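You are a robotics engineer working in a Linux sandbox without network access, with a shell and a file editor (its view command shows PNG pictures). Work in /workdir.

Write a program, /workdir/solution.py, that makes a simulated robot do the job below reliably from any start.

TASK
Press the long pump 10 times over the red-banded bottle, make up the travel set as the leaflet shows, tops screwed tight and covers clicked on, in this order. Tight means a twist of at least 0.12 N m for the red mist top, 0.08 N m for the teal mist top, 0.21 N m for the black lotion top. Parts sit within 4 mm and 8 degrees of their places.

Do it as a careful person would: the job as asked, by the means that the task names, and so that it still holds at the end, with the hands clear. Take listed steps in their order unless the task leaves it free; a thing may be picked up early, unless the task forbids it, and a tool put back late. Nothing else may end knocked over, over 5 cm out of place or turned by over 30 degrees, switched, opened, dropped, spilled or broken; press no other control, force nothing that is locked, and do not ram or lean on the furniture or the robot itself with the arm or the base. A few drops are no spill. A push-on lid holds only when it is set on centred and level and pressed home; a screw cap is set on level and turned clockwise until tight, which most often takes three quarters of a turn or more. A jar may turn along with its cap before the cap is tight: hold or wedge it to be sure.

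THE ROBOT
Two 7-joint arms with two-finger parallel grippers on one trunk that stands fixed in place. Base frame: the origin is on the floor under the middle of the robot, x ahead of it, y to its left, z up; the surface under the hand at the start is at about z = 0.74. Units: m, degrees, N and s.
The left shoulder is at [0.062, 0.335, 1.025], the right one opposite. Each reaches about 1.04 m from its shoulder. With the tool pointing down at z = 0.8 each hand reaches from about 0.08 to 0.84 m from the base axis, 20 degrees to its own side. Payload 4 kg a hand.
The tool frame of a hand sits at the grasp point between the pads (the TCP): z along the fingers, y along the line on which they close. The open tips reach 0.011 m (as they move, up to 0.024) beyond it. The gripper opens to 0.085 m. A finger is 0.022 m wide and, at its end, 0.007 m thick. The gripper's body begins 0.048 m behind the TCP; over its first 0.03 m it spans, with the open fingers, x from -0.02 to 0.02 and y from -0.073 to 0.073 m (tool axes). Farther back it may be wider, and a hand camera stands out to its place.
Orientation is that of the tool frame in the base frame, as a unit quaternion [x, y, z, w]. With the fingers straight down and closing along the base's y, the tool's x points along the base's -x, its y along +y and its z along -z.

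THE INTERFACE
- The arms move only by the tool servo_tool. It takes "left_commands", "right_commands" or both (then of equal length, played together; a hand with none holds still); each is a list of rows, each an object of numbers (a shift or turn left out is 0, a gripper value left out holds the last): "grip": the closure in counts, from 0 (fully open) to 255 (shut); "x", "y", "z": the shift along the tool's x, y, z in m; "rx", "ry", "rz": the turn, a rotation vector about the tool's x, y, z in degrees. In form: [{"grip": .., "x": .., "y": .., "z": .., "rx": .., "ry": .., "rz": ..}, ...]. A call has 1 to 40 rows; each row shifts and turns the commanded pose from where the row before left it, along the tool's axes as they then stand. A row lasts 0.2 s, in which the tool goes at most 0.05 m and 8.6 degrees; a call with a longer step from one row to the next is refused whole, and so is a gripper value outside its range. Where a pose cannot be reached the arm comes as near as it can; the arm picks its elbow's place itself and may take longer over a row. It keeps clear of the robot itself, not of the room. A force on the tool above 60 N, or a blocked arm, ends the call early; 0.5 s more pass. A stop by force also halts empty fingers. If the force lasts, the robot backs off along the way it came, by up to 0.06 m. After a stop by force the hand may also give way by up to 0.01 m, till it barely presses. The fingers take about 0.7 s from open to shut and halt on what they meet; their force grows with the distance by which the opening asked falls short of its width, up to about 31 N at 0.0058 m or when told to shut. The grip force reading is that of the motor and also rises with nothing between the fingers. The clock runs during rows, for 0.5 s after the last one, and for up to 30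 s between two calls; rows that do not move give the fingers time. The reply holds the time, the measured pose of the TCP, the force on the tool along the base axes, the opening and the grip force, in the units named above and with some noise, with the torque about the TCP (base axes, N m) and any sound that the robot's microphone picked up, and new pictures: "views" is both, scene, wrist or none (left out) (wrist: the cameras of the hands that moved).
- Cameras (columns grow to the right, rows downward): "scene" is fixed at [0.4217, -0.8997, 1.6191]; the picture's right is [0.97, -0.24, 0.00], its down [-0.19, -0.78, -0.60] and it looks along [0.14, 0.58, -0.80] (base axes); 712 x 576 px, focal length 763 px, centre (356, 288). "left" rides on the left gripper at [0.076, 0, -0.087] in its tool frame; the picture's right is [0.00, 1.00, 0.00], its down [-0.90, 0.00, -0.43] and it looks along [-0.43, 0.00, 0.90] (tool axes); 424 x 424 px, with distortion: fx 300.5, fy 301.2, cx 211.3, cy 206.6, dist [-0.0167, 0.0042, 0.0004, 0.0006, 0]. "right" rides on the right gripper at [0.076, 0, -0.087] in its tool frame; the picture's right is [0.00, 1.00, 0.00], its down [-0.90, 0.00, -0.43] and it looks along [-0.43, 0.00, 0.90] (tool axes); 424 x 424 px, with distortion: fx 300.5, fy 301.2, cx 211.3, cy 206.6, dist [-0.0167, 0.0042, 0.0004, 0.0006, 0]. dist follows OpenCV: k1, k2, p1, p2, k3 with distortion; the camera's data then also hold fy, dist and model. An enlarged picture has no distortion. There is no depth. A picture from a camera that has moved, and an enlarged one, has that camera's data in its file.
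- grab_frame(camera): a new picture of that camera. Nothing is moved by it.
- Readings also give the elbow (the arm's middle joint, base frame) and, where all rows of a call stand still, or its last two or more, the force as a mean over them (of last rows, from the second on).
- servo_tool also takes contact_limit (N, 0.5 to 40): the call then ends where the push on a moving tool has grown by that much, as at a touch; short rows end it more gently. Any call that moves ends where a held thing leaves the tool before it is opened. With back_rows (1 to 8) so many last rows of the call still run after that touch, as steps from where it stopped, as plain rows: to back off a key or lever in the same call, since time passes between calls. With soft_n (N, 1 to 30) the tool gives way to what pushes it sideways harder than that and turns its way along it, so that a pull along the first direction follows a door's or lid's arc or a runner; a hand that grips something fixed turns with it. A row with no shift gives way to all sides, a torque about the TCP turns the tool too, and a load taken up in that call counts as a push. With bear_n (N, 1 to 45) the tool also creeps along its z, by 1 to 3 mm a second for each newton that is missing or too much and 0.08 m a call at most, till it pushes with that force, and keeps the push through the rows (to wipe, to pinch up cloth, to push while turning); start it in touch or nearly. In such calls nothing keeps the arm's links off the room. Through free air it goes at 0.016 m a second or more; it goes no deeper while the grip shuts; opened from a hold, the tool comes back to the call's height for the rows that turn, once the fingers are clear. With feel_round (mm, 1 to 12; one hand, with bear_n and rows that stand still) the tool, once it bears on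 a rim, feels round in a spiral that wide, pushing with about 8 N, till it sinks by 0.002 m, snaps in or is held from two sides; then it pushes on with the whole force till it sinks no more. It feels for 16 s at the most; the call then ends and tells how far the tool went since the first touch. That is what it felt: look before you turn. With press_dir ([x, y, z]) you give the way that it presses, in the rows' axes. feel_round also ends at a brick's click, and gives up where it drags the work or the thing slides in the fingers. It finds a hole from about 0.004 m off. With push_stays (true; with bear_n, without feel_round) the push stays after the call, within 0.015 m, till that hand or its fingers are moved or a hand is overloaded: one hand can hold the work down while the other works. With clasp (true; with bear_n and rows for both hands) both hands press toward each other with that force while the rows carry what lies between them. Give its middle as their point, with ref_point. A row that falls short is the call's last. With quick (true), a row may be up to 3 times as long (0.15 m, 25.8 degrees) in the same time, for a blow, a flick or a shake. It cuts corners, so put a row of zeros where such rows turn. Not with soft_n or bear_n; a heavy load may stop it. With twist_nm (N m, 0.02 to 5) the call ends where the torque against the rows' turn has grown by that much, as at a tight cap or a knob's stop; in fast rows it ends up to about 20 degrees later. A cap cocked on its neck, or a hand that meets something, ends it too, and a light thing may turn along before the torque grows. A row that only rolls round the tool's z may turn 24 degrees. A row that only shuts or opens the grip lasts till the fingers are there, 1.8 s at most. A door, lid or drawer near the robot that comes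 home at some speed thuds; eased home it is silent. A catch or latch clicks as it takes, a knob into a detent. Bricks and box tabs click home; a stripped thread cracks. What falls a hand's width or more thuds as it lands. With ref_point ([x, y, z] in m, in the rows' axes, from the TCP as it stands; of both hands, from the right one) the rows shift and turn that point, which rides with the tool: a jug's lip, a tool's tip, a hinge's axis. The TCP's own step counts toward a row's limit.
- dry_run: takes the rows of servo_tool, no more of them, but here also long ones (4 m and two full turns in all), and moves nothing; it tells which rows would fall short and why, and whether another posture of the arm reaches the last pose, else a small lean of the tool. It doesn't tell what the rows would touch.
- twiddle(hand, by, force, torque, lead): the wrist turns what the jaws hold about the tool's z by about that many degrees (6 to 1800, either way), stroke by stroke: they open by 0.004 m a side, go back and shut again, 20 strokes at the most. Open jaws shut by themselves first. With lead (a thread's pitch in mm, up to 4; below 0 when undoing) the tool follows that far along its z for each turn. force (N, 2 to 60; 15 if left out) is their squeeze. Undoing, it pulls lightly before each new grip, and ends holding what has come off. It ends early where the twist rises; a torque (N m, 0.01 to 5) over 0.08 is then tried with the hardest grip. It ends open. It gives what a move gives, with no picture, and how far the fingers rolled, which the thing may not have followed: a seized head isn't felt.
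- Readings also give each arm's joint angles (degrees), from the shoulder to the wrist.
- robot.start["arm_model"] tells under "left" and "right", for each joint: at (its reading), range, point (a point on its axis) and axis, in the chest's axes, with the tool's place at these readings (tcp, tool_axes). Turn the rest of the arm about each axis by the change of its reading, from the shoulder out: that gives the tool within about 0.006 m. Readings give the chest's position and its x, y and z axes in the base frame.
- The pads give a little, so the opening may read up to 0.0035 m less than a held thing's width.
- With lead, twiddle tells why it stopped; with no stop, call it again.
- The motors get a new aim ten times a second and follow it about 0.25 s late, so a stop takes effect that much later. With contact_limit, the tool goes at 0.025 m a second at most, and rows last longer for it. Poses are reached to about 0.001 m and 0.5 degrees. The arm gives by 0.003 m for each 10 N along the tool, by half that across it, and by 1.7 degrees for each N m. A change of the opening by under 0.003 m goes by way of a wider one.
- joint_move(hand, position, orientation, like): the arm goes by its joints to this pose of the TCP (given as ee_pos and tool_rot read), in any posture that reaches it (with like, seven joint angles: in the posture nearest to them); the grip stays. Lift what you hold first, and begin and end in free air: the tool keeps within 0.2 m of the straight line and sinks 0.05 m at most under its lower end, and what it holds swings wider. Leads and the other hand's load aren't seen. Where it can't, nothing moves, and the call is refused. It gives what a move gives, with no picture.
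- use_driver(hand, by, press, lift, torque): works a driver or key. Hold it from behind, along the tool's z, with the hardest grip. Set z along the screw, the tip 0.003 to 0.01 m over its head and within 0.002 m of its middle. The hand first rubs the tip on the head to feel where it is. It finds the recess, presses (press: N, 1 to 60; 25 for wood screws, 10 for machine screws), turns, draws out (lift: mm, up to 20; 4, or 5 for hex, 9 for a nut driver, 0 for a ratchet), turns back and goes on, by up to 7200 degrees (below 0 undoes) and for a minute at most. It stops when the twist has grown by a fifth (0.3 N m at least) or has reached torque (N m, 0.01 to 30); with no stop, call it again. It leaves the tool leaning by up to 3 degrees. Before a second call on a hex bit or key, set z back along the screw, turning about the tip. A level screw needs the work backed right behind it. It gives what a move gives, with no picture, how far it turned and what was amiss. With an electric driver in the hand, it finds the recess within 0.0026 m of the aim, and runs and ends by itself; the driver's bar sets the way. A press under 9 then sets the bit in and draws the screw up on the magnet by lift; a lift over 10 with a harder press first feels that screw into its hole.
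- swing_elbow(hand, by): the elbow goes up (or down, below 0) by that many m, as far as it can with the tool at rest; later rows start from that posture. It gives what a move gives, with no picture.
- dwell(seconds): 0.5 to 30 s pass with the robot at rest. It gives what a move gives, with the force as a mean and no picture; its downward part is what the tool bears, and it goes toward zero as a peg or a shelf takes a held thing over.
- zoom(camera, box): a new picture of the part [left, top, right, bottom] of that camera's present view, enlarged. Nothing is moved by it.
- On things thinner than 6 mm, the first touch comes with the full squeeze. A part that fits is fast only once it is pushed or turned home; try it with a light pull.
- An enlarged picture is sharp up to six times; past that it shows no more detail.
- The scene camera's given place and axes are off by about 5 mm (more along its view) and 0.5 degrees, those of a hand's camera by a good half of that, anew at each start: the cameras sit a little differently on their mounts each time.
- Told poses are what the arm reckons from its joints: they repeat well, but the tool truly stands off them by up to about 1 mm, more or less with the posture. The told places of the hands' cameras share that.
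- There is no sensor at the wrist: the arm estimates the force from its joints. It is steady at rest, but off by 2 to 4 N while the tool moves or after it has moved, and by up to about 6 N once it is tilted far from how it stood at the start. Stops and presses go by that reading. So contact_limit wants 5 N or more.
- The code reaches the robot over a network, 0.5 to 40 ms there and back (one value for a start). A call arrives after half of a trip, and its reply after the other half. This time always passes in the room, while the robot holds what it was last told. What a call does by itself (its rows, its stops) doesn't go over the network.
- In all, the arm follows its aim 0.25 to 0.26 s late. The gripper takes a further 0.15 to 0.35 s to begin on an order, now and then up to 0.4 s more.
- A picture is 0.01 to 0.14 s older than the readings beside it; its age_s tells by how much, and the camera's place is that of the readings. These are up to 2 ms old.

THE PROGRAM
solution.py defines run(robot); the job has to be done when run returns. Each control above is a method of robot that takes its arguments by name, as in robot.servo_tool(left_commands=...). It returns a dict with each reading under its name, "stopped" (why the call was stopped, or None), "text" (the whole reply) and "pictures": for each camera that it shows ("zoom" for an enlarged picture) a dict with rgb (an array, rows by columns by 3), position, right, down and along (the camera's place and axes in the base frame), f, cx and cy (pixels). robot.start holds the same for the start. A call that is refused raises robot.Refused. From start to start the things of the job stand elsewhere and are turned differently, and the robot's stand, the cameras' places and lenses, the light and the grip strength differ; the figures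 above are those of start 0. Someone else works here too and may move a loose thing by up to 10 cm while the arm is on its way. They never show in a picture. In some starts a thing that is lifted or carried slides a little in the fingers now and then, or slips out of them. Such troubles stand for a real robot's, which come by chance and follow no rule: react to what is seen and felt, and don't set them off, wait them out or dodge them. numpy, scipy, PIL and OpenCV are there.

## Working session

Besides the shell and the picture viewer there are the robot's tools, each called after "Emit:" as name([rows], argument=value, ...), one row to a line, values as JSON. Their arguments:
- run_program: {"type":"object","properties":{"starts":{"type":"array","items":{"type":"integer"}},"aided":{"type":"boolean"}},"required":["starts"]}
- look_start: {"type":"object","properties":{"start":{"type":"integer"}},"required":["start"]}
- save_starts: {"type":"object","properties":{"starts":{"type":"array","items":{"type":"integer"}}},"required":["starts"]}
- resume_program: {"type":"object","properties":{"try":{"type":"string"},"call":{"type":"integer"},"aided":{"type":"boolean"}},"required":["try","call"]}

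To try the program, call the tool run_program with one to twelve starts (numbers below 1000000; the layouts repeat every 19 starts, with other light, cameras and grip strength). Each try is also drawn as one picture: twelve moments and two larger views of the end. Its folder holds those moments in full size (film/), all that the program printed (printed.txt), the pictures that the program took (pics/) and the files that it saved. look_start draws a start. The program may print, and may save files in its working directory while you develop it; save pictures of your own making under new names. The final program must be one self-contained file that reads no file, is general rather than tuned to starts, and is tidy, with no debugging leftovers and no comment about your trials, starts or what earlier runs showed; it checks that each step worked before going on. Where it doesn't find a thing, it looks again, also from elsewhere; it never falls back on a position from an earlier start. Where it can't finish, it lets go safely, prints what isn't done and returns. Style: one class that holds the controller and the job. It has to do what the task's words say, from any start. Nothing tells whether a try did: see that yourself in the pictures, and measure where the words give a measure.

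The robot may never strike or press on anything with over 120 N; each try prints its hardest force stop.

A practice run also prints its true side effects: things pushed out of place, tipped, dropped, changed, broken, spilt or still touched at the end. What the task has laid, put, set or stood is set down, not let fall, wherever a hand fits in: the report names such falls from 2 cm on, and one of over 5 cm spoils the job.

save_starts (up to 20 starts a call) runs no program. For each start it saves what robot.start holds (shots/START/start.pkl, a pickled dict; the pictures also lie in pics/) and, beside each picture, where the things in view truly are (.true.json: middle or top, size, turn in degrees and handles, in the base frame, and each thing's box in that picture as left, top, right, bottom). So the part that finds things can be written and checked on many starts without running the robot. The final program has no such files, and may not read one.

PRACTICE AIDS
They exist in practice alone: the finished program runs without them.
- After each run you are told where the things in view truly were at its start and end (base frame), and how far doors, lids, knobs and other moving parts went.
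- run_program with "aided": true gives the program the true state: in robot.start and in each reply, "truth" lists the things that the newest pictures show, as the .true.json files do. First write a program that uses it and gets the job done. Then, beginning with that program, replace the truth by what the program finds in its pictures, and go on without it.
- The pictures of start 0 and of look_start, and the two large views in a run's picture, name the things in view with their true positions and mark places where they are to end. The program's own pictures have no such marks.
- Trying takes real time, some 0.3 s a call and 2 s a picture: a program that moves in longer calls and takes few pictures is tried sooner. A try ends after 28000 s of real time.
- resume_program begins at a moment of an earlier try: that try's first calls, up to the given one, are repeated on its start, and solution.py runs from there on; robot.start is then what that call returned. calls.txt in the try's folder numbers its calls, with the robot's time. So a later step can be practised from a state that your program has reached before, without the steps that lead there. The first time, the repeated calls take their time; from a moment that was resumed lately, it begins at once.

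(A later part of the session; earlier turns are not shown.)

View /workdir/v/a.png

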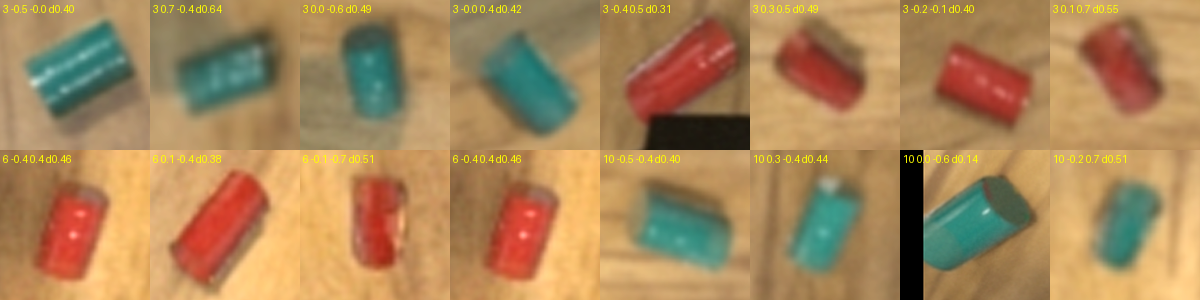

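```bash
cd /workdir && ls && cmp solution.py sol_026.py; wc -l src/*.py; cat src/a_head.py src/b_move.py
```

```text
__pycache__
build.sh
camu.py
dev
ed.py
last.sh
lg.sh
mk.sh
mont.py
off
pics
rs.sh
runs
shots
sol_026.py
solution.py
src
src_021
src_027
st.py
start0
tt.py
v
  259 src/a_head.py
  234 src/b_move.py
  360 src/c_see.py
  562 src/d_job.py
 1415 total
"""Fill the red-banded bottle and make up the travel set.

The right hand does the work and its camera does all the looking.  The left hand holds each
bottle while its top is screwed on.  A pose is (x, y, z, yaw, pitch): at yaw 0 and pitch 0 the
fingers point down with the camera on the robot's side; pitch leans them away from the camera.
"""
import itertools
from functools import partial

import cv2
import numpy as np
from scipy import ndimage
from scipy.optimize import least_squares
from scipy.spatial.distance import cdist
from scipy.spatial.transform import Rotation

TABLE = 0.74
SHOULDER = {'left': np.array([0.062, 0.335, 1.025]), 'right': np.array([0.062, -0.335, 1.025])}
CAMERA, CAMERA_AXIS = np.array([0.076, 0, -0.087]), np.array([-0.429, 0, 0.903])    # in the tool's frame
SURVEY = [(0.36, -0.60, 1.06, -20, 10), (0.56, -0.52, 1.04, 0, 25), (0.54, -0.40, 1.03, 10, 30),
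          (0.48, -0.26, 1.06, 70, 20), (0.56, -0.36, 1.05, 70, 25), (0.50, -0.44, 1.05, 90, 25),
          (0.54, -0.50, 1.08, 175, 15), (0.56, -0.36, 1.08, 190, 15), (0.44, -0.06, 1.05, 270, 0),
          (0.56, -0.48, 1.07, 270, 20), (0.68, -0.42, 1.04, 285, 25)]
LEFT_PARK = (0.40, 0.40, 1.15)
# Where each hand starts its work, and the arm's joint angles there.
READY = {'left': np.array([0.43, 0.02, 0.99, 90, -80]), 'right': np.array([0.43, -0.50, 1.14, 0, 0])}
POSTURE = {'left': [20, 48, 22, 124, 84, -95, -11], 'right': [7, 16, 45, 76, -11, 92, -143]}
YAWS = np.arange(-40.0, 390, 10)
PITCHES = (0, 10, -10, 20, -20, 30, -30, 40, -40, 50)
STROKE = (290, 200, 110)                # the right hand's yaws on a top, from the left hand's heading
MAP_ORIGIN, MAP_SIZE, MAP_STEP = np.array([0.10, -1.00]), np.array([1.00, 1.30]), 0.005
WORK_MIDDLE, WORK_HALF = np.array([0.58, -0.42]), np.array([0.34, 0.46])

COLOURS = ('red', 'teal', 'black')
THINGS = ['pump', 'red bottle', 'teal bottle', 'black bottle', 'jar', 'red cover', 'teal cover',
          'red top', 'teal top', 'black top', 'caddy']
HOLES = {'red': -0.075, 'teal': -0.027, 'black': 0.021, 'jar': 0.073}   # along the caddy
CADDY_TOP = 0.030
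BOTTLE_TALL = 0.091
RACK_TOP = 0.080
PUMP_TALL, PUMP_STROKE, SPOUT_REACH, PUMP_PRESSES = 0.208, 0.020, 0.062, 10
TUBE_LONG = 0.073
THREAD_PITCH, THREAD_TURN = 0.003, 540
TRIAL_PULL, TRIAL_TURN = 0.016, 30      # how far a top is pulled up and turned to feel whether it is tight
LEFT_GAP = 0.038                        # the left hand's opening between the bottles
TOP_SET = 0.0847                        # a top's collar over its bottle's foot, before it is screwed down
# The height of each kind of thing's foot over the table, once it is in the set.
SEATS = {'bottle': 0.006, 'jar': 0.006, 'top': 0.0858, 'cover': 0.0991}

# How each kind of thing is gripped: its width, the room beside each finger, how far the finger
# tips reach past its axis, and the height over its foot that the fingers stay above.
GRIPS = {'bottle': (0.031, 0.008, 0.016, 0.047), 'top': (0.023, 0.006, 0.006, 0.002),
         'cover': (0.0185, 0.009, 0.009, 0.010), 'jar': (0.042, 0.008, 0.008, 0.028),
         'caddy': (0.068, 0.008, 0.012, 0.007)}
LIFTS = {'bottle': 0.015, 'top': TUBE_LONG + 0.012, 'cover': 0.02, 'jar': 0.02, 'caddy': 0.015}
# The least likeness at which a kind of thing counts as seen.
SURE = {'bottle': 0.18, 'top': 0.35, 'cover': 0.5, 'jar': 0.35, 'pump': 0.22, 'caddy': 0.45,
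        'mark': 0.18, 'spout': 0.2, 'lotion spout': 0.5}
# Upright parts of each kind: (middle along it, half length, half width, rounding, low, high).
PARTS = {'bottle': [(0, 0, 0, 0.0157, 0, 0.076), (0, 0, 0, 0.0105, 0.076, BOTTLE_TALL)],
         'top': [(0, 0, 0, 0.0115, 0, 0.015), (0, 0, 0, 0.008, 0.015, 0.039), (0, 0, 0, 0.002, -TUBE_LONG, 0)],
         'spout': [(0.012, 0.009, 0, 0.006, 0.027, 0.036)],
         'cover': [(0, 0, 0, 0.0095, 0, 0.028)], 'jar': [(0, 0, 0, 0.021, 0, 0.043)],
         'caddy': [(0, 0.1075, 0.034, 0, 0, CADDY_TOP)], 'rack': [(0, 0.035, 0.075, 0, 0, RACK_TOP - 0.002)],
         'pump': [(0, 0, 0, 0.037, 0, 0.140), (0, 0, 0, 0.017, 0.140, 0.170), (0, 0, 0, 0.013, 0.170, PUMP_TALL),
                  (0.032, 0.030, 0, 0.008, 0.190, PUMP_TALL)],
         'leaflet': [(0.1 + 0.5 * low, 0.1, 0.22, 0, low, low + 0.02) for low in np.arange(0, 0.27, 0.02)]}

# Colours are (red over green, green over blue, brightness) as logarithms, less those of the table.
# A tint gives the weights by which it stands out at an edge, then its lower and upper bounds.
TINTS = {'red': [(3, 0, 0), (0.35, -9, -9), (9, 0.4, 9)],
         'teal': [(-3, 0, 0), (-9, -0.65, -9), (-0.42, 0.05, 9)],
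         'black': [(0, 0, -1.7), (-0.3, -9, -9), (0.2, 9, -0.6)],
         'grey': [(-4, -4, 0), (-0.4, -0.65, -9), (-0.06, -0.15, 9)],
         'light': [(0, 0, 4), (-9, -9, -9), (9, 9, 9)],
         'shade': [(0, 0, -2.5), (-9, -9, -9), (9, 9, 9)]}


def arc(tint, radius, height, first, last, count, inward=(-1, 0), alone=True):
    """Outline points on a level ring; angles count from the side that faces the camera.

    inward is the step in (radius, height) onto the tinted side; alone says that the tint
    does not go on beyond the edge.
    """
    return [[radius, height, angle, *inward, alone, *np.ravel(TINTS[tint])]
            for angle in np.linspace(first, last, count)]


def flanks(tint, radius, low, high, count):
    """Outline points on the two sides of an upright cylinder."""
    return [row for height in np.linspace(low, high, count)
            for row in arc(tint, radius, height, -90, 90, 2)]


def outlines():
    """The outline of each thing, with heights counted from the face that it stands on."""
    shapes = {
        'jar': arc('grey', 0.0205, 0.043, 95, 265, 14) + arc('grey', 0.021, 0.0405, -65, 65, 8, alone=False)
        + arc('grey', 0.021, 0.0, -50, 50, 4, (0, 1)),
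        'pump': arc('black', 0.0162, 0.144, -80, 80, 10) + flanks('black', 0.0162, 0.146, 0.157, 3)
        + arc('black', 0.013, PUMP_TALL, 110, 250, 8),
        'hole': arc('shade', 0.0164, CADDY_TOP, -170, 170, 20, alone=False),
        'big hole': arc('shade', 0.0219, CADDY_TOP, 60, 300, 16, alone=False)
        + arc('light', 0.0219, SEATS['jar'], 130, 230, 8, alone=False),
        'neck': arc('light', 0.0105, 0.0787, -90, 90, 14, alone=False)
        + arc('light', 0.0093, 0.0797, -90, 90, 14, (1, 0), alone=False),
    }
    for tint in COLOURS:
        shapes[tint + ' bottle'] = (arc(tint, 0.0156, 0.0360, -60, 60, 10, (0, 1))
                                    + arc(tint, 0.0156, 0.0538, -60, 60, 10, (0, -1))
                                    + flanks(tint, 0.0156, 0.042, 0.048, 2) + shapes['neck'][::3])
        shapes[tint + ' top'] = arc(tint, 0.0111, 0.001, -80, 80, 10) + flanks(tint, 0.0111, 0.003, 0.012, 3)
    shapes['black top'] += arc('black', 0.0075, 0.035, 120, 240, 5)
    for tint in COLOURS[:2]:
        shapes[tint + ' top'] += arc(tint, 0.0059, 0.0388, 90, 270, 8)
        shapes[tint + ' cover'] = arc(tint, 0.0087, 0.028, -171, 171, 20)
    return {name: np.array(rows, float) for name, rows in shapes.items()}


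def heading(degrees):
    """The level unit vector of an azimuth."""
    angle = np.radians(degrees)
    return np.stack([np.cos(angle), np.sin(angle)], -1)


def azimuth(vector):
    return np.degrees(np.arctan2(vector[..., 1], vector[..., 0]))


def wrap(degrees):
    return (degrees + 180) % 360 - 180


def grid(centre, half, step):
    """A grid of places about a centre, as rows x columns x 2."""
    half = np.broadcast_to(half, 2)
    axes = [c + step * np.arange(-round(h / step), round(h / step) + 1) for c, h in zip(centre, half)]
    return np.dstack(np.meshgrid(*axes, indexing='ij'))


def project(view, points):
    """Pixels of points in a picture; points behind the camera land far outside it."""
    seen = (points - view['place']) @ (view['lens'] @ view['axes']).T
    return (seen[..., :2] / np.maximum(seen[..., 2:], 1e-4)).astype(np.float32)


def cast(view, pixels, height):
    """Where the rays through pixels meet a level plane."""
    rays = np.c_[pixels, np.ones(len(pixels))] @ np.linalg.inv(view['lens']).T @ view['axes']
    return view['place'] + rays * (height - view['place'][2]) / rays[:, 2:]


def sample(image, pixels):
    """The image's values at an array of pixels."""
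    flat = np.clip(pixels.reshape(-1, 2), -1, 1000)
    padded = np.resize(flat, (-(-len(flat) // 1024), 1024, 2))
    values = cv2.remap(image, padded, None, cv2.INTER_LINEAR, borderMode=cv2.BORDER_REPLICATE)
    return values.reshape(-1, *image.shape[2:])[:len(flat)].reshape(pixels.shape[:-1] + image.shape[2:])


def warmth(view, places, height, weights=(2, 2, 1)):
    """How wood-coloured and light a picture is at places on a level plane."""
    points = np.concatenate([places, np.full_like(places[..., :1], height)], -1)
    return sample(view['image'], project(view, points)) @ weights


def in_sight(view, pixels):
    """Which pixels lie in the picture and clear of the fingers."""
    aside, row = np.abs(pixels[..., 0] - view['lens'][0, 2]), pixels[..., 1]
    between = aside < 2100 * view['gap'] / 2 + 5
    return (aside < 205) & (row > 4) & (row < np.where(between, 390, 230 + 200 * view['gap']))


def kind_of(name):
    return name.split()[-1]


def attitude(poses):
    """The tool's rotation at one pose or many."""
    angles = np.asarray(poses, float)[..., 3:5] * [1, -1]
    return Rotation.from_euler('ZY', angles, degrees=True) * Rotation.from_quat([0, 1, 0, 0])


def shifted(poses, level=(0, 0), up=0.0, back=0.0):
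    """Poses moved by a level step, upward, and back along the fingers."""
    poses = np.array(poses, float)
    poses[..., :3] += attitude(poses).apply([0, 0, -back]) + [0, 0, up]
    poses[..., :2] += level
    return poses


def densify(path, step, turn):
    """The poses along a path of straight legs, at most a step and a turn apart."""
    legs = [np.array(path[:1], float)]
    for start, end in zip(path, path[1:]):
        change = np.subtract(end, start)
        count = max(np.linalg.norm(change[:3]) / step, np.hypot(*change[3:]) / turn, 1)
        legs.append(np.linspace(start, end, int(np.ceil(count)) + 1)[1:])
    return np.vstack(legs)


def best_first(poses, costs):
    """The poses that will do, in the order of their costs."""
    order = np.argsort(costs)
    return np.asarray(poses)[order[np.isfinite(costs[order])]]


def finger_tip(gap):
    """How far the finger tips reach beyond the TCP at an opening."""
    return np.sqrt(0.0575 ** 2 - (gap / 2 - 0.0057) ** 2) - 0.033


def hand_balls(gap):
    """The hand at an opening, as balls (x, y, z, radius) in the tool's frame."""
    half, tip = gap / 2, finger_tip(gap)
    swing = 0.68 - 9.4 * gap
    knuckle = np.array([0.0306 + 0.0317 * np.cos(swing), -0.083 + 0.0317 * np.sin(swing)])
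    joint = np.array([half + 0.0255, tip - 0.0505])
    finger = [(0.0075, half + 0.0035, tip - 0.0035, 0.0035), (0.0075, half + 0.0035, tip - 0.013, 0.0035),
              (0.006, half + 0.006, tip - 0.026, 0.006), (0.006, half + 0.015, tip - 0.039, 0.007),
              (0.006, *joint, 0.007), (0.005, *(joint + knuckle) / 2, 0.008), (0.005, *knuckle, 0.008),
              (0.013, half / 2 + 0.011, tip / 2 - 0.06, 0.007)]
    balls = [(a * x, b * y, z, radius) for x, y, z, radius in finger for a in (-1, 1) for b in (-1, 1)]
    balls += [(0, y, -0.068, 0.02) for y in (-0.02, 0, 0.02)]
    balls += [(0, 0, -0.105, 0.04), (0, 0, -0.14, 0.044), (0, 0, -0.19, 0.048), (0, 0, -0.25, 0.048),
              (0, 0, -0.31, 0.06), (0.076, 0, -0.098, 0.026), (0.055, 0, -0.125, 0.026),
              (0.068, -0.025, -0.165, 0.03), (0.068, 0.025, -0.165, 0.03), (-0.05, 0, -0.105, 0.022)]
    return np.array(balls)


def open_gap(name):
    width, spare = GRIPS[kind_of(name)][:2]
    return width + 2 * spare


def gripping(name, place, base, yaw, pitch):
    """The poses in which the fingers grip a thing that stands at a place."""
    width, _, past, floor = GRIPS[kind_of(name)]
    lean = np.radians(pitch)
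    height = base + floor + 0.011 * np.abs(np.sin(lean)) + past * np.cos(lean)
    poses = np.stack(np.broadcast_arrays(place[..., 0], place[..., 1], height, yaw, pitch), -1)
    return shifted(poses, back=finger_tip(width) - past)


def parts_of(name):
    return PARTS[kind_of(name)] + (PARTS['spout'] if name == 'black top' else [])


def skin_of(name, yaw):
    """Points on a thing's surface, from the middle of its foot."""
    points = []
    for middle, long, wide, rounding, low, high in parts_of(name):
        for along, side in itertools.product(np.unique(np.linspace(-long, long, 9)), {-wide, wide}):
            ring = ((middle + along) * heading(yaw) + side * heading(yaw + 90)
                    + np.unique(rounding * heading(np.arange(0, 360, 60)), axis=0))
            points += [(*place, height) for place in ring for height in np.linspace(low, high, 3)]
    return np.array(points)


class TravelSet:
    """The controller and the job.  A step that cannot go on raises RuntimeError."""

    def __init__(self, robot):
        self.robot = robot
        self.now = dict(robot.start)
        self.shapes = outlines()
        self.mount, self.table = np.zeros(6), TABLE
        self.things = {}        # name: {'place': (x, y), 'base': height of its foot, 'yaw': degrees}
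        self.held = None        # the right hand's load: {'name', 'foot': in the tool's frame, 'turn', 'pitch'}
        self.slots = {}         # where each top hangs in the rack
        self.placed = []        # the things that are in the set
        self.clasping = False   # whether the left hand's fingers are about a bottle
        self.way = None         # the heading from which the left hand reaches the caddy
        self.clutter = None     # distances to whatever else stands on the table
        self.table_edge = 0.3
        self.presses = 0
        self.heard = ''         # the sounds since this was last cleared

    # ---------------------------------------------------------------- moving

    def frame(self, hand='right'):
        return np.array(self.now[hand + '_ee_pos'], float), Rotation.from_quat(self.now[hand + '_tool_rot'])

    def pose(self, hand='right'):
        """The hand's pose, with the yaw counted on as the last joint stands."""
        place, rotation = self.frame(hand)
        yaw = azimuth(rotation.apply([0, 1, 0])) - 90
        fingers = rotation.apply([0, 0, 1])
        roll = self.now[hand + '_joint angles'][6]
        near = azimuth(place - SHOULDER[hand]) + 180 + (roll if hand == 'right' else -roll)
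        pitch = np.degrees(np.arctan2(fingers[:2] @ heading(yaw), -fingers[2]))
        return np.r_[place, near + wrap(yaw - near), pitch]

    def gap(self, hand='right'):
        return self.now[hand + '_finger_gap']

    def servo(self, hand, rows, **options):
        """Play rows; gives why they were stopped, or None."""
        for first in range(0, len(rows), 40):
            self.now.update(self.robot.servo_tool(**{hand + '_commands': rows[first:first + 40]}, **options))
            self.heard += self.now['text'].partition('heard:')[2].partition('\n')[0]
            if self.now['stopped']:
                break
        if self.held:
            self.track_load()
        return self.now['stopped']

    def track_load(self):
        """Note where the held thing is now; it is an error if it has left the fingers."""
        name = self.held['name']
        if self.gap() < 0.45 * GRIPS[kind_of(name)][0]:
            self.held = None
            self.things[name]['base'] = self.table + RACK_TOP * (kind_of(name) == 'top')
            raise RuntimeError(f'the {name} slipped out of the fingers')
        place, rotation = self.frame()
        foot = place + rotation.apply(self.held['foot'])
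        self.things[name] = {'place': foot[:2], 'base': foot[2], 'yaw': wrap(self.pose()[3] + self.held['turn'])}

    def rows(self, hand, path, step, turn):
        """The rows that lead from where the hand is through the poses of a path."""
        poses = densify([self.pose(hand), *path], step, turn)
        rotations = Rotation.concatenate([self.frame(hand)[1], attitude(poses[1:])])
        shifts = rotations[:-1].inv().apply(np.diff(poses[:, :3], axis=0))
        turns = (rotations[:-1].inv() * rotations[1:]).as_rotvec(degrees=True)
        return [dict(zip(('x', 'y', 'z', 'rx', 'ry', 'rz'), map(float, row))) for row in np.c_[shifts, turns]]

    def move(self, path, hand='right', step=0.04, gap=None, **options):
        """Go through poses in straight legs; gives why the hand was stopped, or None."""
        rows = self.rows(hand, path, step, 8.0)
        if gap is not None:
            rows[0]['grip'] = self.counts(gap)
        return self.servo(hand, rows, **options)

    def glide(self, path, hand='right', **options):
        """A move through free air, which nothing should stop."""
        stopped = self.move(path, hand, **options)
        if stopped or np.linalg.norm(self.frame(hand)[0] - path[-1][:3]) > 0.02:
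            raise RuntimeError(f'the {hand} hand fell short: {stopped}')

    def settle(self, pose, hand='right', point=(0, 0, 0)):
        """Go to a nearby pose, and correct until a point of the tool is where that pose puts it."""
        aim = pose[:3] + attitude(pose).apply(point)
        self.glide([pose], hand, step=0.02)
        for _ in range(3):
            place, rotation = self.frame(hand)
            error = aim - place - rotation.apply(point)
            if np.linalg.norm(error[:2]) < 0.0006 and abs(error[2]) < 0.0015:
                break
            self.nudge(0.5 * error, hand)

    def nudge(self, shift, hand='right', rows=1, **options):
        """Shift the commanded pose by a step in base axes."""
        step = self.frame(hand)[1].inv().apply(shift) / rows
        return self.servo(hand, [dict(zip('xyz', map(float, step)))] * rows, **options)

    @staticmethod
    def counts(gap):
        return int(np.interp(gap, [0, 0.0184, 0.0312, 0.0583, 0.085], [255, 200, 160, 80, 0]))

    def fingers(self, gap, hand='right'):
        self.servo(hand, [{'grip': self.counts(gap)}])

    def get_ready(self, hand):
        """Swing an arm into the posture from which it works."""
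        pose = READY[hand]
        self.now.update(self.robot.joint_move(hand=hand, position=pose[:3].tolist(), like=POSTURE[hand],
                                              orientation=attitude(pose).as_quat().tolist()))

    def in_reach(self, path, hand='right'):
        rows = self.rows(hand, path, 0.15, 40)
        try:
            return 'short' not in self.robot.dry_run(**{hand + '_commands': rows})['text']
        except self.robot.Refused:
            return False

    # ---------------------------------------------------------------- planning

    def distances(self, points, skip, hand):
        """How far points are from the table, the things on it and the other hand, up to 0.1 m."""
        nearest = np.minimum(points[:, 2] - self.table, 0.1)
        if self.clutter is not None:
            cells = (points - np.r_[MAP_ORIGIN, self.table]) / MAP_STEP
            nearest = np.minimum(nearest, ndimage.map_coordinates(self.clutter, cells.T, order=1, mode='nearest'))
        for name, thing in self.things.items():
            if name in skip or (self.held and name == self.held['name']):
                continue
            offset = points[:, :2] - thing['place']
            close = np.flatnonzero((offset ** 2).sum(1) < (0.45 if name == 'leaflet' else 0.2) ** 2)
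            along, side = (offset[close] @ heading(thing['yaw'] + turn) for turn in (0, 90))
            height = points[close, 2] - thing['base']
            for middle, long, wide, rounding, low, high in parts_of(name):
                level = np.hypot(np.maximum(np.abs(along - middle) - long, 0), np.maximum(np.abs(side) - wide, 0))
                upright = np.maximum(np.maximum(low - height, height - high), 0)
                nearest[close] = np.minimum(nearest[close], np.hypot(np.maximum(level - rounding, 0), upright))
        other = 'left' if hand == 'right' else 'right'
        if other not in skip:
            place, rotation = self.frame(other)
            balls = hand_balls(self.gap(other))
            close = np.flatnonzero(np.linalg.norm(points - place - rotation.apply([0, 0, -0.15]), axis=1) < 0.32)
            apart = cdist(points[close], place + rotation.apply(balls[:, :3])) - balls[:, 3]
            nearest[close] = np.minimum(nearest[close], apart.min(1))
        return nearest

    def room(self, poses, balls, skip=(), hand='right'):
        """The clearance of each ball at each pose."""
        poses = np.atleast_2d(poses)
        points = poses[:, None, :3] + balls[:, :3] @ attitude(poses).as_matrix().transpose(0, 2, 1)
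        return self.distances(points.reshape(-1, 3), skip, hand).reshape(len(poses), -1) - balls[:, 3]

    @staticmethod
    def strain(poses, hand='right'):
        """How near the arm is to its limits at each pose: 0 at ease, 1 at about the limit."""
        poses = np.atleast_2d(poses)
        fingers = attitude(poses).apply([0, 0, 1])
        wrist = poses[:, :3] - 0.3095 * fingers - SHOULDER[hand]
        span = np.linalg.norm(wrist, axis=1)
        limits = [(span - (0.67 if hand == 'right' else 0.61)) / 0.06, (0.32 - span) / 0.06, np.zeros(len(poses))]
        if hand == 'right':
            dip = np.arccos(np.clip((span ** 2 - 0.078) / (0.629 * span), -1, 1)) - np.arcsin(wrist[:, 2] / span)
            forearm = np.c_[heading(azimuth(wrist)) * np.cos(dip)[:, None], -np.sin(dip)]
            bend = np.degrees(np.arccos(np.clip((forearm * fingers).sum(1), -1, 1)))
            limits += [(np.abs(poses[:, 3] - azimuth(wrist) - 180) - 150) / 40, (bend - 100) / 17]
        return np.max(limits, 0)

    def hazard(self, poses, balls, skip=(), hand='right'):
        """A cost for each pose that grows as it nears things or the arm's limits; inf if it won't do."""
        room, strain = self.room(poses, balls, skip, hand), self.strain(poses, hand)
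        nearness = np.clip(1 - room / 0.03, 0, 1) / np.maximum(room, 1e-4) * (0.001 + 0.12 * balls[:, 3]).clip(0, 0.004)
        return np.where((room.min(1) > 0.001) & (strain < 1), nearness.sum(1) + 0.5 * strain ** 2, np.inf)

    def load_balls(self):
        """The held thing as points in the tool's frame."""
        if not self.held:
            return np.zeros((0, 4))
        skin = attitude([0, 0, 0, 0, self.held['pitch']]).inv().apply(skin_of(self.held['name'], self.held['turn']))
        return np.c_[skin + self.held['foot'], np.zeros(len(skin))]

    def come_clear(self):
        """Raise the right hand straight out of whatever it or its load is on or in."""
        balls = np.vstack([hand_balls(self.gap()), self.load_balls()])
        for _ in range(3):
            poses = np.array([shifted(self.pose(), up=up) for up in np.arange(0, 0.13, 0.005)])
            first = (self.room(poses, balls).min(1) > 0.003).argmax()
            if first:
                self.move([poses[first]], step=0.01)

    def route(self, goal, hand, gap):
        """A way to a pose that keeps clear of everything, rising or drawing back as needed, or None."""
        start = self.pose(hand)
        balls = hand_balls(self.gap(hand))
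        if gap is not None:
            balls = np.unique(np.vstack([balls, hand_balls(gap)]), axis=0)
        if hand == 'right':
            balls = np.vstack([balls, self.load_balls()])

        def toll(path):
            poses = densify(path, 0.012, 5)[1:]
            leaving = (np.abs(poses - start) < [0.007, 0.007, 0.007, 3, 3]).all(1)
            costs = np.where(leaving, 0, self.hazard(poses, balls, hand=hand))
            return np.linalg.norm(np.diff(path, axis=0)[:, :3], axis=1).sum() + 0.1 * costs.sum()

        def exits(pose):
            inward = SHOULDER[hand][:2] - pose[:2]
            inward *= 0.12 / np.linalg.norm(inward)
            rear = -0.09 * heading(pose[3]) * np.sign(pose[4] + 1)
            ways = [way for up in (0, 0.04, 0.08, 0.13, 0.19) for way in (
                [shifted(pose, up=up)], [shifted(pose, inward, up)],
                [shifted(pose, rear, min(up, 0.02)), shifted(pose, rear, up)])]
            return [(toll([pose, *way]), way) for way in ways]

        pairs = [(cost + more, out, back[::-1])
                 for (cost, out), (more, back) in itertools.product(exits(start), exits(goal))]
        bounds = [ends + np.linalg.norm(out[-1][:3] - back[0][:3]) for ends, out, back in pairs]
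        ways = []
        for index in np.argsort(bounds):
            if bounds[index] > (ways[2][0] if len(ways) > 2 else 99):
                break
            ends, out, back = pairs[index]
            ways = sorted(ways + [(ends + toll([out[-1], back[0]]), [*out, *back, goal])], key=lambda way: way[0])
        for cost, path in ways[:8]:
            path = [b for a, b in zip([start] + path, path) if np.abs(b - a).max() > 1e-6] or [goal]
            if np.isfinite(cost) and self.in_reach(path, hand):
                return path
        return None

    def travel(self, goals, hand='right', gap=None):
        """Go to the first of these poses to which there is a clear way; gives which it was."""
        for index, goal in enumerate(np.reshape(goals, (-1, 5))[:10]):
            path = self.route(goal, hand, gap)
            if path:
                self.glide(path, hand, step=0.025 if self.held else 0.04, gap=gap)
                return index
        raise RuntimeError(f'the {hand} hand has no clear way')
```

```bash
cd /workdir && cat src/c_see.py
```

```text
    # ---------------------------------------------------------------- seeing

    def develop(self, picture, gap):
        """A picture of the right camera, undistorted, in colours relative to the table's."""
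        lens = np.array([[picture['f'], 0, picture['cx']],
                         [0, picture.get('fy', picture['f']), picture['cy']], [0, 0, 1]])
        rgb = picture['rgb']
        if picture.get('dist') is not None:
            rgb = cv2.undistort(rgb, lens, np.array(picture['dist'], float))
        image = cv2.GaussianBlur(np.log(rgb.astype(np.float32) + 6), (0, 0), 0.6)
        image = image @ np.float32([[1, 0, 1 / 3], [-1, 1, 1 / 3], [0, -1, 1 / 3]])
        pixels = image[:230:3, ::3].reshape(-1, 3)
        warm = pixels[:, 0] + pixels[:, 1] > 0.35
        view = {'image': image - np.median(pixels[warm] if warm.any() else pixels, 0),
                'lens': lens, 'gap': gap,
                'told': (np.array(picture['position'], float),
                         np.array([picture['right'], picture['down'], picture['along']], float))}
        return self.mounted(view, self.mount)

    @staticmethod
    def mounted(view, mount):
        """The view with the camera shifted and turned on its mount."""
        place, axes = view['told']
        return dict(view, place=place + mount[:3] @ axes,
                    axes=Rotation.from_rotvec(mount[3:6]).as_matrix() @ axes)

    def flatten(self, view, step):
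        """The picture laid out on the table, and which of its cells the camera sees."""
        cells = grid(MAP_ORIGIN + MAP_SIZE / 2, MAP_SIZE / 2, step)
        pixels = project(view, np.dstack([cells, np.full(cells.shape[:2], self.table)]))
        return sample(view['image'], pixels), in_sight(view, pixels)

    def grain_matches(self, views):
        """Patches of wood grain found in two views each: (view, view, pixels, pixels)."""
        step, patch, play = 0.001, 24, 16
        reach = patch + play
        flats = []
        for view in views:
            image, seen = self.flatten(view, step)
            grey = np.ascontiguousarray(image[..., 2])
            flats.append((cv2.GaussianBlur(grey, (0, 0), 0.8) - cv2.GaussianBlur(grey, (0, 0), 6),
                          ndimage.minimum_filter(seen, 2 * reach + 1, mode='constant')))
        matches = []
        for (i, (one, seen)), (j, (other, also)) in itertools.combinations(enumerate(flats), 2):
            found = []
            for row, col in np.argwhere((seen & also)[::30, ::30]) * 30:
                fit = cv2.matchTemplate(other[row - reach:row + reach + 1, col - reach:col + reach + 1],
                                        one[row - patch:row + patch + 1, col - patch:col + patch + 1],
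                                        cv2.TM_CCOEFF_NORMED)
                a, b = np.unravel_index(fit.argmax(), fit.shape)
                if fit[a, b] < 0.7 or min(a, b) < 1 or max(a, b) > 2 * play - 1:
                    continue
                peak = fit[a - 1:a + 2, b - 1:b + 2]
                mixed = (peak[2, 2] + peak[0, 0] - peak[2, 0] - peak[0, 2]) / 4
                bend = -np.array([[peak[:, 1] @ [1, -2, 1], mixed], [mixed, peak[1] @ [1, -2, 1]]])
                if np.linalg.eigvalsh(bend)[0] > 0.003:
                    shift = np.linalg.solve(bend, [peak[2, 1] - peak[0, 1], peak[1, 2] - peak[1, 0]]) / 2
                    found.append([[row, col], [row + a - play + shift[0], col + b - play + shift[1]]])
            if found:
                points = np.dstack([MAP_ORIGIN + step * np.array(found), np.full((len(found), 2), self.table)])
                matches.append((i, j, project(views[i], points[:, 0]), project(views[j], points[:, 1])))
        return matches

    def calibrate(self, views):
        """Find how the camera sits on its mount, so that the table's grain agrees in all views."""
        matches = self.grain_matches(views)
        count = sum(len(match[2]) for match in matches)
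        if count < 100:
            return views
        spread = np.array([0.003, 0.003, 0.006, 0.006, 0.006, 0.006, 0.001])

        def misfit(guess):
            seated = [self.mounted(view, guess * spread) for view in views]
            height = TABLE + guess[6] * spread[6]
            gaps = np.vstack([(cast(seated[i], a, height) - cast(seated[j], b, height))[:, :2]
                              / (seated[i]['place'][2] - height) for i, j, a, b in matches]).ravel() / 0.0015
            return np.r_[np.sign(gaps) * np.sqrt(np.log1p(gaps ** 2) * 100 / count), guess]

        found = least_squares(misfit, np.zeros(7), max_nfev=60).x * spread
        self.mount, self.table = found[:6], TABLE + found[6]
        return [self.mounted(view, self.mount) for view in views]

    def likeness(self, view, shape, places, base, play, tinted=True):
        """How well an outline fits the picture at each place, from -1 to 1; 0 where out of sight.

        play is how far off, in metres, the place may be and still fit.  Unless tinted, the
        edges alone count, which places them more exactly.
        """
        radius, height, angle, out, up, alone = shape[:, :6].T
        weights, lower, upper = np.split(shape[:, 6:].astype(np.float32), 3, 1)
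        seen = in_sight(view, project(view, np.c_[places, np.full(len(places), base + height.mean())]))
        fit = np.zeros(len(places))
        if not seen.any():
            return fit
        places = places[seen, None]
        toward = view['place'][:2] - places
        half = np.arccos(np.minimum(radius / np.linalg.norm(toward, axis=2), 0.5))
        way = heading(azimuth(toward) + angle * half / (np.pi / 2))
        points = np.dstack([places + way * radius[:, None], np.broadcast_to(base + height, half.shape)])
        inward = np.dstack([way * out[:, None], np.broadcast_to(up, half.shape)])
        pixels = project(view, points)
        across = project(view, points + 0.001 * inward) - pixels
        length = np.maximum(1.6, play * view['lens'][0, 0] / np.linalg.norm(points - view['place'], axis=2))
        across *= (length / (np.linalg.norm(across, axis=2) + 1e-6))[..., None]
        inner, outer, beyond = (sample(view['image'], pixels + k * across) for k in (1, -1, -2.2))
        edges = ((inner - outer) * weights).sum(2)
        if tinted:
            within, without = (np.clip(np.minimum(colour - lower, upper - colour).min(2) / 0.15 + slack, 0, 1)
                               for colour, slack in ((inner, 1), (beyond, 0.3)))
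            marks = np.tanh(edges) * within * (1 - alone * without)
            fit[seen] = marks.mean(1) - 0.5 * marks.std(1)
        else:
            fit[seen] = np.tanh(edges / 2).mean(1)
        return fit

    def agreement(self, views, shape, places, base, play, tinted=True):
        """The likeness at each place in the views that show it best."""
        fits = np.sort([self.likeness(view, shape, places.reshape(-1, 2), base, play, tinted)
                        for view in views], 0)
        return np.average(fits[-3:], 0, [1, 2, 2][-len(views):]).reshape(places.shape[:-1])

    def sharpen(self, views, shape, place, base):
        """Home in on an outline near a place; gives the place and how well the outline fits."""
        for play, tinted in ((0.002, True), (0.001, False), (0.0005, False), (0.00025, False)):
            places = grid(place, 2 * play, play / 2)
            fits = self.agreement(views, shape, places, base, play, tinted)
            weights = np.maximum(fits - fits.max() + 0.02, 0) ** 2
            place = np.tensordot(weights, places, 2) / weights.sum()
        return place, float(self.agreement(views, shape, place[None], base, 0.0015)[0])

    def candidates(self, views, shape, base, centre, half):
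        """The likeliest places of an outline in a region, as (place, fit), the best first."""
        places = grid(centre, half, 0.004 if np.max(half) > 0.02 else 0.002)
        fits = self.agreement(views, shape, places, base, 0.003 if np.max(half) > 0.02 else 0.0015)
        peaks = np.argwhere(fits == ndimage.maximum_filter(fits, 5))
        peaks = peaks[np.argsort(-fits[tuple(peaks.T)])[:6]]
        found = [self.sharpen(views, shape, places[tuple(peak)], base) for peak in peaks]
        return sorted(found, key=lambda option: -option[1])

    def marks_of(self, slot):
        """The outlines that show at one of the caddy's holes, the highest first, as (shape, height of its foot)."""
        marks = [(self.shapes[name], self.table + SEATS[kind_of(name)])
                 for name in self.placed[::-1] if name.split()[0] == slot]
        if len(marks) == 1 and slot != 'jar':
            marks.insert(0, (self.shapes['neck'], marks[0][1]))
        return marks or [(self.shapes['big hole' if slot == 'jar' else 'hole'], self.table)]

    def find_caddy(self, views, centre, half):
        """The caddy's (x, y, yaw) from its holes and what stands in them, and how well they fit."""
        step = 0.003
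        places = grid(centre, np.add(half, 0.08), step)
        along = np.array(list(HOLES.values()))
        maps = [np.max([self.agreement(views, shape, places, base, step) for shape, base in self.marks_of(slot)], 0)
                for slot in HOLES]
        best = (-np.inf, None)
        for yaw in range(0, 360, 2):
            shifts = np.round(along[:, None] * heading(yaw) / step).astype(int)
            fits = sum(np.roll(fit, -shift, (0, 1)) for fit, shift in zip(maps, shifts))
            if fits.max() > best[0]:
                best = fits.max(), places[np.unravel_index(fits.argmax(), fits.shape)] + along[:, None] * heading(yaw)
        holes, fits = zip(*(max((self.sharpen(views, shape, hole, base) for shape, base in self.marks_of(slot)),
                                key=lambda option: option[1]) for hole, slot in zip(best[1], HOLES)))
        way, middle = np.polyfit(along, holes, 1, w=np.maximum(fits, 0.01) ** 2)
        return np.r_[middle, azimuth(way)], float(np.sort(fits)[1:].mean())

    def find_spout(self, views, place):
        """The azimuth of the long pump's spout, and how well it shows."""
        turns = np.arange(0, 360, 0.5)
        along = np.linspace(0.4, 0.92, 7)[:, None, None] * SPOUT_REACH
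        fits = 0
        for view in views:
            def band(side):
                places = place + along * heading(turns) + side * heading(turns + 90)
                return warmth(view, places, self.table + PUMP_TALL - 0.006)
            middle = np.mean([band(side) for side in np.linspace(-0.005, 0.005, 5)], 0)
            marks = np.tanh(((band(0.018) + band(-0.018)) / 2 - middle) / 2)
            fits = fits + (marks.mean(0) + marks.min(0)) / 2 / len(views)
        fits = ndimage.gaussian_filter1d(fits, 4, mode='wrap')
        return turns[fits.argmax()], fits.max()

    def find_lotion_spout(self, view):
        """The azimuth of the lotion top's spout in a view from straight above, and how well it shows."""
        top = self.things['black top']

        def edges(rim, outward, height):
            outer, inner = (warmth(view, rim + out * outward, top['base'] + height) for out in (0.001, -0.001))
            return np.tanh((outer - inner) / 2).mean(-1)

        def spout_edge(along, side, facing):
            along, side = np.broadcast_arrays(np.c_[along], np.c_[side])
            return edges(place + along * heading(turns) + side * heading(turns + 90), heading(turns + facing), 0.036)

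        ring, places = heading(np.arange(0, 360, 10)), grid(top['place'], 0.005, 0.00025).reshape(-1, 1, 2)
        place = places[edges(places + 0.0113 * ring, ring, 0.012).argmax()]
        turns = np.arange(0, 360, 0.5)[:, None]
        crossing = np.min([spout_edge(np.linspace(0.008, 0.010, 5), 0.0061 * way, 90 * way) for way in (-1, 1)], 0)
        beyond = np.mean([spout_edge(np.linspace(0.013, 0.019, 7), 0.0059 * way, 90 * way) for way in (-1, 1)]
                         + [spout_edge(0.021, np.linspace(-0.004, 0.004, 7), 0)], 0)
        fits = ndimage.gaussian_filter1d(crossing + beyond, 2, mode='wrap') / 2

        # The bottle's shoulder shows as a wood-coloured ring, which only the spout breaks.
        shoulder = place + np.c_[np.linspace(0.0115, 0.0145, 7)] * heading(turns)
        tint = warmth(view, shoulder, top['base'], (1, 1, 0)).max(1)
        both = fits + 2 * ndimage.uniform_filter1d(np.median(tint) - tint, 110, mode='wrap')
        near = np.abs(wrap(turns - turns[both.argmax()])[:, 0]) < 8
        return wrap(turns[np.where(near, fits, -1).argmax(), 0]), both.max()

    def look(self):
        """A picture from the right hand at rest."""
        self.servo('right', [{}], views='wrist')
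        return self.develop(self.now['pictures']['right'], self.gap())

    def steady(self, pitch):
        """The nearest pitch that doesn't tip the held thing far."""
        return np.clip(pitch, self.held['pitch'] - 20, self.held['pitch'] + 20) if self.held else pitch

    def outlook(self, name, angles):
        """Pictures of a thing from above, for each (turn from outward, pitch) that the arm gets to."""
        thing, views = self.things[name], []
        target = np.r_[thing['place'], self.table + (0.19 if name == 'pump' else 0.04)]
        outward = azimuth(target - SHOULDER['right'])
        for turn, pitch in angles:
            poses, costs = [], []
            for far, more, lean in itertools.product((0.24, 0.28, 0.33, 0.38), (0, -20, 20), (0, -10, 10)):
                pose = np.r_[target, outward + turn + more, self.steady(pitch + lean)]
                pose[:3] -= attitude(pose).apply(CAMERA + far * np.array([-0.3, 0, 0.954]))
                poses.append(pose)
                costs.append(abs(far - 0.27) + abs(more) / 200 + abs(lean) / 100 + 20 * max(0.93 - pose[2], 0))
            costs = costs + self.hazard(poses, np.vstack([hand_balls(0.085), self.load_balls()]))
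            try:
                self.travel(best_first(poses, costs)[:3], gap=None if self.held else 0.085)
            except RuntimeError:
                continue
            views.append(self.look())
        return views

    def spot(self, name, views, centre, half):
        """Look for a thing in a region of the views; notes its place and tells whether it shows."""
        kind = kind_of(name)
        base = self.things[name]['base'] if name in self.things else self.table + RACK_TOP * (kind == 'top')
        yaw = self.things[name]['yaw'] if name in self.things else 0.0
        if kind == 'caddy':
            found, fit = self.find_caddy(views, centre, half)
            options = [(found[:2], fit)]
            yaw = found[2]
        else:
            others = [thing['place'] for other, thing in self.things.items()
                      if other != name and kind_of(other) in ('bottle', 'cover', 'jar', 'pump')
                      and abs(thing['base'] - base) < 0.003 and not (self.held and self.held['name'] == other)]
            shapes = [self.shapes[name]]
            if kind == 'bottle' and np.max(half) < 0.02:
                shapes.append(self.shapes['neck'])
            options = [(place, fit) for shape in shapes
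                       for place, fit in self.candidates(views, shape, base, centre, half)
                       if all(np.linalg.norm(place - other) > 0.018 for other in others)]
        place, fit = max(options, key=lambda option: option[1], default=(None, 0))
        if fit < SURE[kind]:
            return False
        self.things[name] = {'place': place, 'base': base, 'yaw': yaw}
        if kind == 'caddy':
            self.note_set()
        if kind == 'top' and base < self.table + RACK_TOP + 0.002:
            self.note_rack(name)
        return True

    def hole(self, slot):
        caddy = self.things['caddy']
        return caddy['place'] + HOLES[slot] * heading(caddy['yaw'])

    def seat(self, name):
        """The place of a thing in the set, and the height of its foot there."""
        return {'place': self.hole(name.split()[0]), 'base': self.table + SEATS[kind_of(name)]}

    def note_set(self):
        """Place the things that are in the set by the caddy."""
        for name in self.placed:
            self.things[name].update(self.seat(name))

    def note_rack(self, found):
        """Place the rack by the tops that stand in it, one of which has just been found; they face the robot."""
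        names = [tint + ' top' for tint in COLOURS]
        if 'rack' in self.things:
            shift = self.things[found]['place'] - self.slots[found]
            if np.linalg.norm(shift) > 0.008:
                self.slots = {name: place + shift for name, place in self.slots.items()}
                self.things['rack']['place'] = self.things['rack']['place'] + shift
                for name in set(names) - set(self.placed):
                    self.things[name]['place'] = self.slots[name]
        elif all(name in self.things for name in names):
            places = np.array([self.things[name]['place'] for name in names])
            across = np.linalg.svd(places - places.mean(0))[2][1]
            yaw = azimuth(across * np.sign(-across[0]))
            self.things['rack'] = {'place': places.mean(0), 'base': self.table, 'yaw': yaw}
            for name in names:
                self.things[name]['yaw'], self.slots[name] = yaw, self.things[name]['place']

    def search(self, name):
        """Look for a thing from several sides: around its last place, then all over the table.

        Gives the views that were taken.
        """
        views = self.outlook(name, ((40, 20), (90, 10), (160, -10)))
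        if views and self.spot(name, views, self.things[name]['place'], 0.14):
            return views
        for pose in SURVEY:
            self.travel([(*pose[:2], pose[2] + up, pose[3], self.steady(pose[4])) for up in (0, 0.05)])
            views.append(self.look())
        if not self.spot(name, views, WORK_MIDDLE, WORK_HALF):
            raise RuntimeError(f'the {name} is not to be found')
        return views

    def confirm(self, name, views, within=0.008):
        """Make sure of a thing's place, from elsewhere if the views don't show it; it is an error if it has moved."""
        last = self.things[name]
        if not (views and self.spot(name, views, last['place'], 0.008)):
            self.search(name)
        found = self.things[name]
        if np.linalg.norm(found['place'] - last['place']) > within or abs(wrap(found['yaw'] - last['yaw'])) > 4:
            raise RuntimeError(f'the {name} has been moved')

    def map_table(self, views):
        """Find the table's near edge, the leaflet, and whatever else stands about."""
        cells = grid(MAP_ORIGIN + MAP_SIZE / 2, MAP_SIZE / 2, MAP_STEP)
        wood = seen = 0
        for view in views:
            image, inside = self.flatten(view, MAP_STEP)
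            wood = wood + (inside & (np.abs(image[..., 0] - 0.01) < 0.12) & (np.abs(image[..., 1] - 0.06) < 0.29)
                           & (image[..., 2] > -0.9))
            seen = seen + inside
        share = wood / np.maximum(seen, 1)
        rise = np.convolve(share[:70, 40:200].mean(1), [1, 1, 1, -1, -1, -1], 'valid')
        self.table_edge = MAP_ORIGIN[0] + MAP_STEP * (rise.argmax() + 2.5)

        feet = grid((0.82, -0.42), (0.2, 0.22), MAP_STEP).reshape(-1, 2)
        best = (0.3, None)
        for yaw in range(-24, 25, 2):
            line = feet[:, None] + np.linspace(-0.2, 0.2, 21)[:, None] * heading(yaw + 90)
            sides = [(line + step * heading(yaw) - MAP_ORIGIN) / MAP_STEP for step in (-0.008, 0.008)]
            before, behind = (sample(np.float32(share), np.float32(side)[..., ::-1]) for side in sides)
            fits = (before - behind).mean(1)
            if fits.max() > best[0]:
                best = fits.max(), {'place': feet[fits.argmax()], 'base': self.table, 'yaw': yaw}
        if best[1]:
            self.things['leaflet'] = best[1]

        footing = np.min([self.footing(name, cells) for name in self.things], 0)
        taken = (wood == 0) & (cells[..., 0] > self.table_edge + 0.015) & (footing > 0.012)
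        taken = ndimage.binary_opening(taken, np.ones((3, 3)))
        depth = ndimage.distance_transform_edt(taken) * MAP_STEP
        height = np.where(taken, np.clip(0.03 + 4 * (depth - 0.02), 0.03, 0.11), -1)
        solid = np.arange(0, 0.24, MAP_STEP) <= height[..., None]
        self.clutter = np.float32(ndimage.distance_transform_edt(~solid) * MAP_STEP - MAP_STEP / 2)

    def footing(self, name, places):
        """How far places on the table are from a thing, seen from above."""
        thing = self.things[name]
        along, side = ((places - thing['place']) @ heading(thing['yaw'] + turn) for turn in (0, 90))
        return np.min([np.hypot(np.maximum(np.abs(along - middle) - long, 0), np.maximum(np.abs(side) - wide, 0))
                       - rounding for middle, long, wide, rounding, _, _ in parts_of(name)], 0)
```

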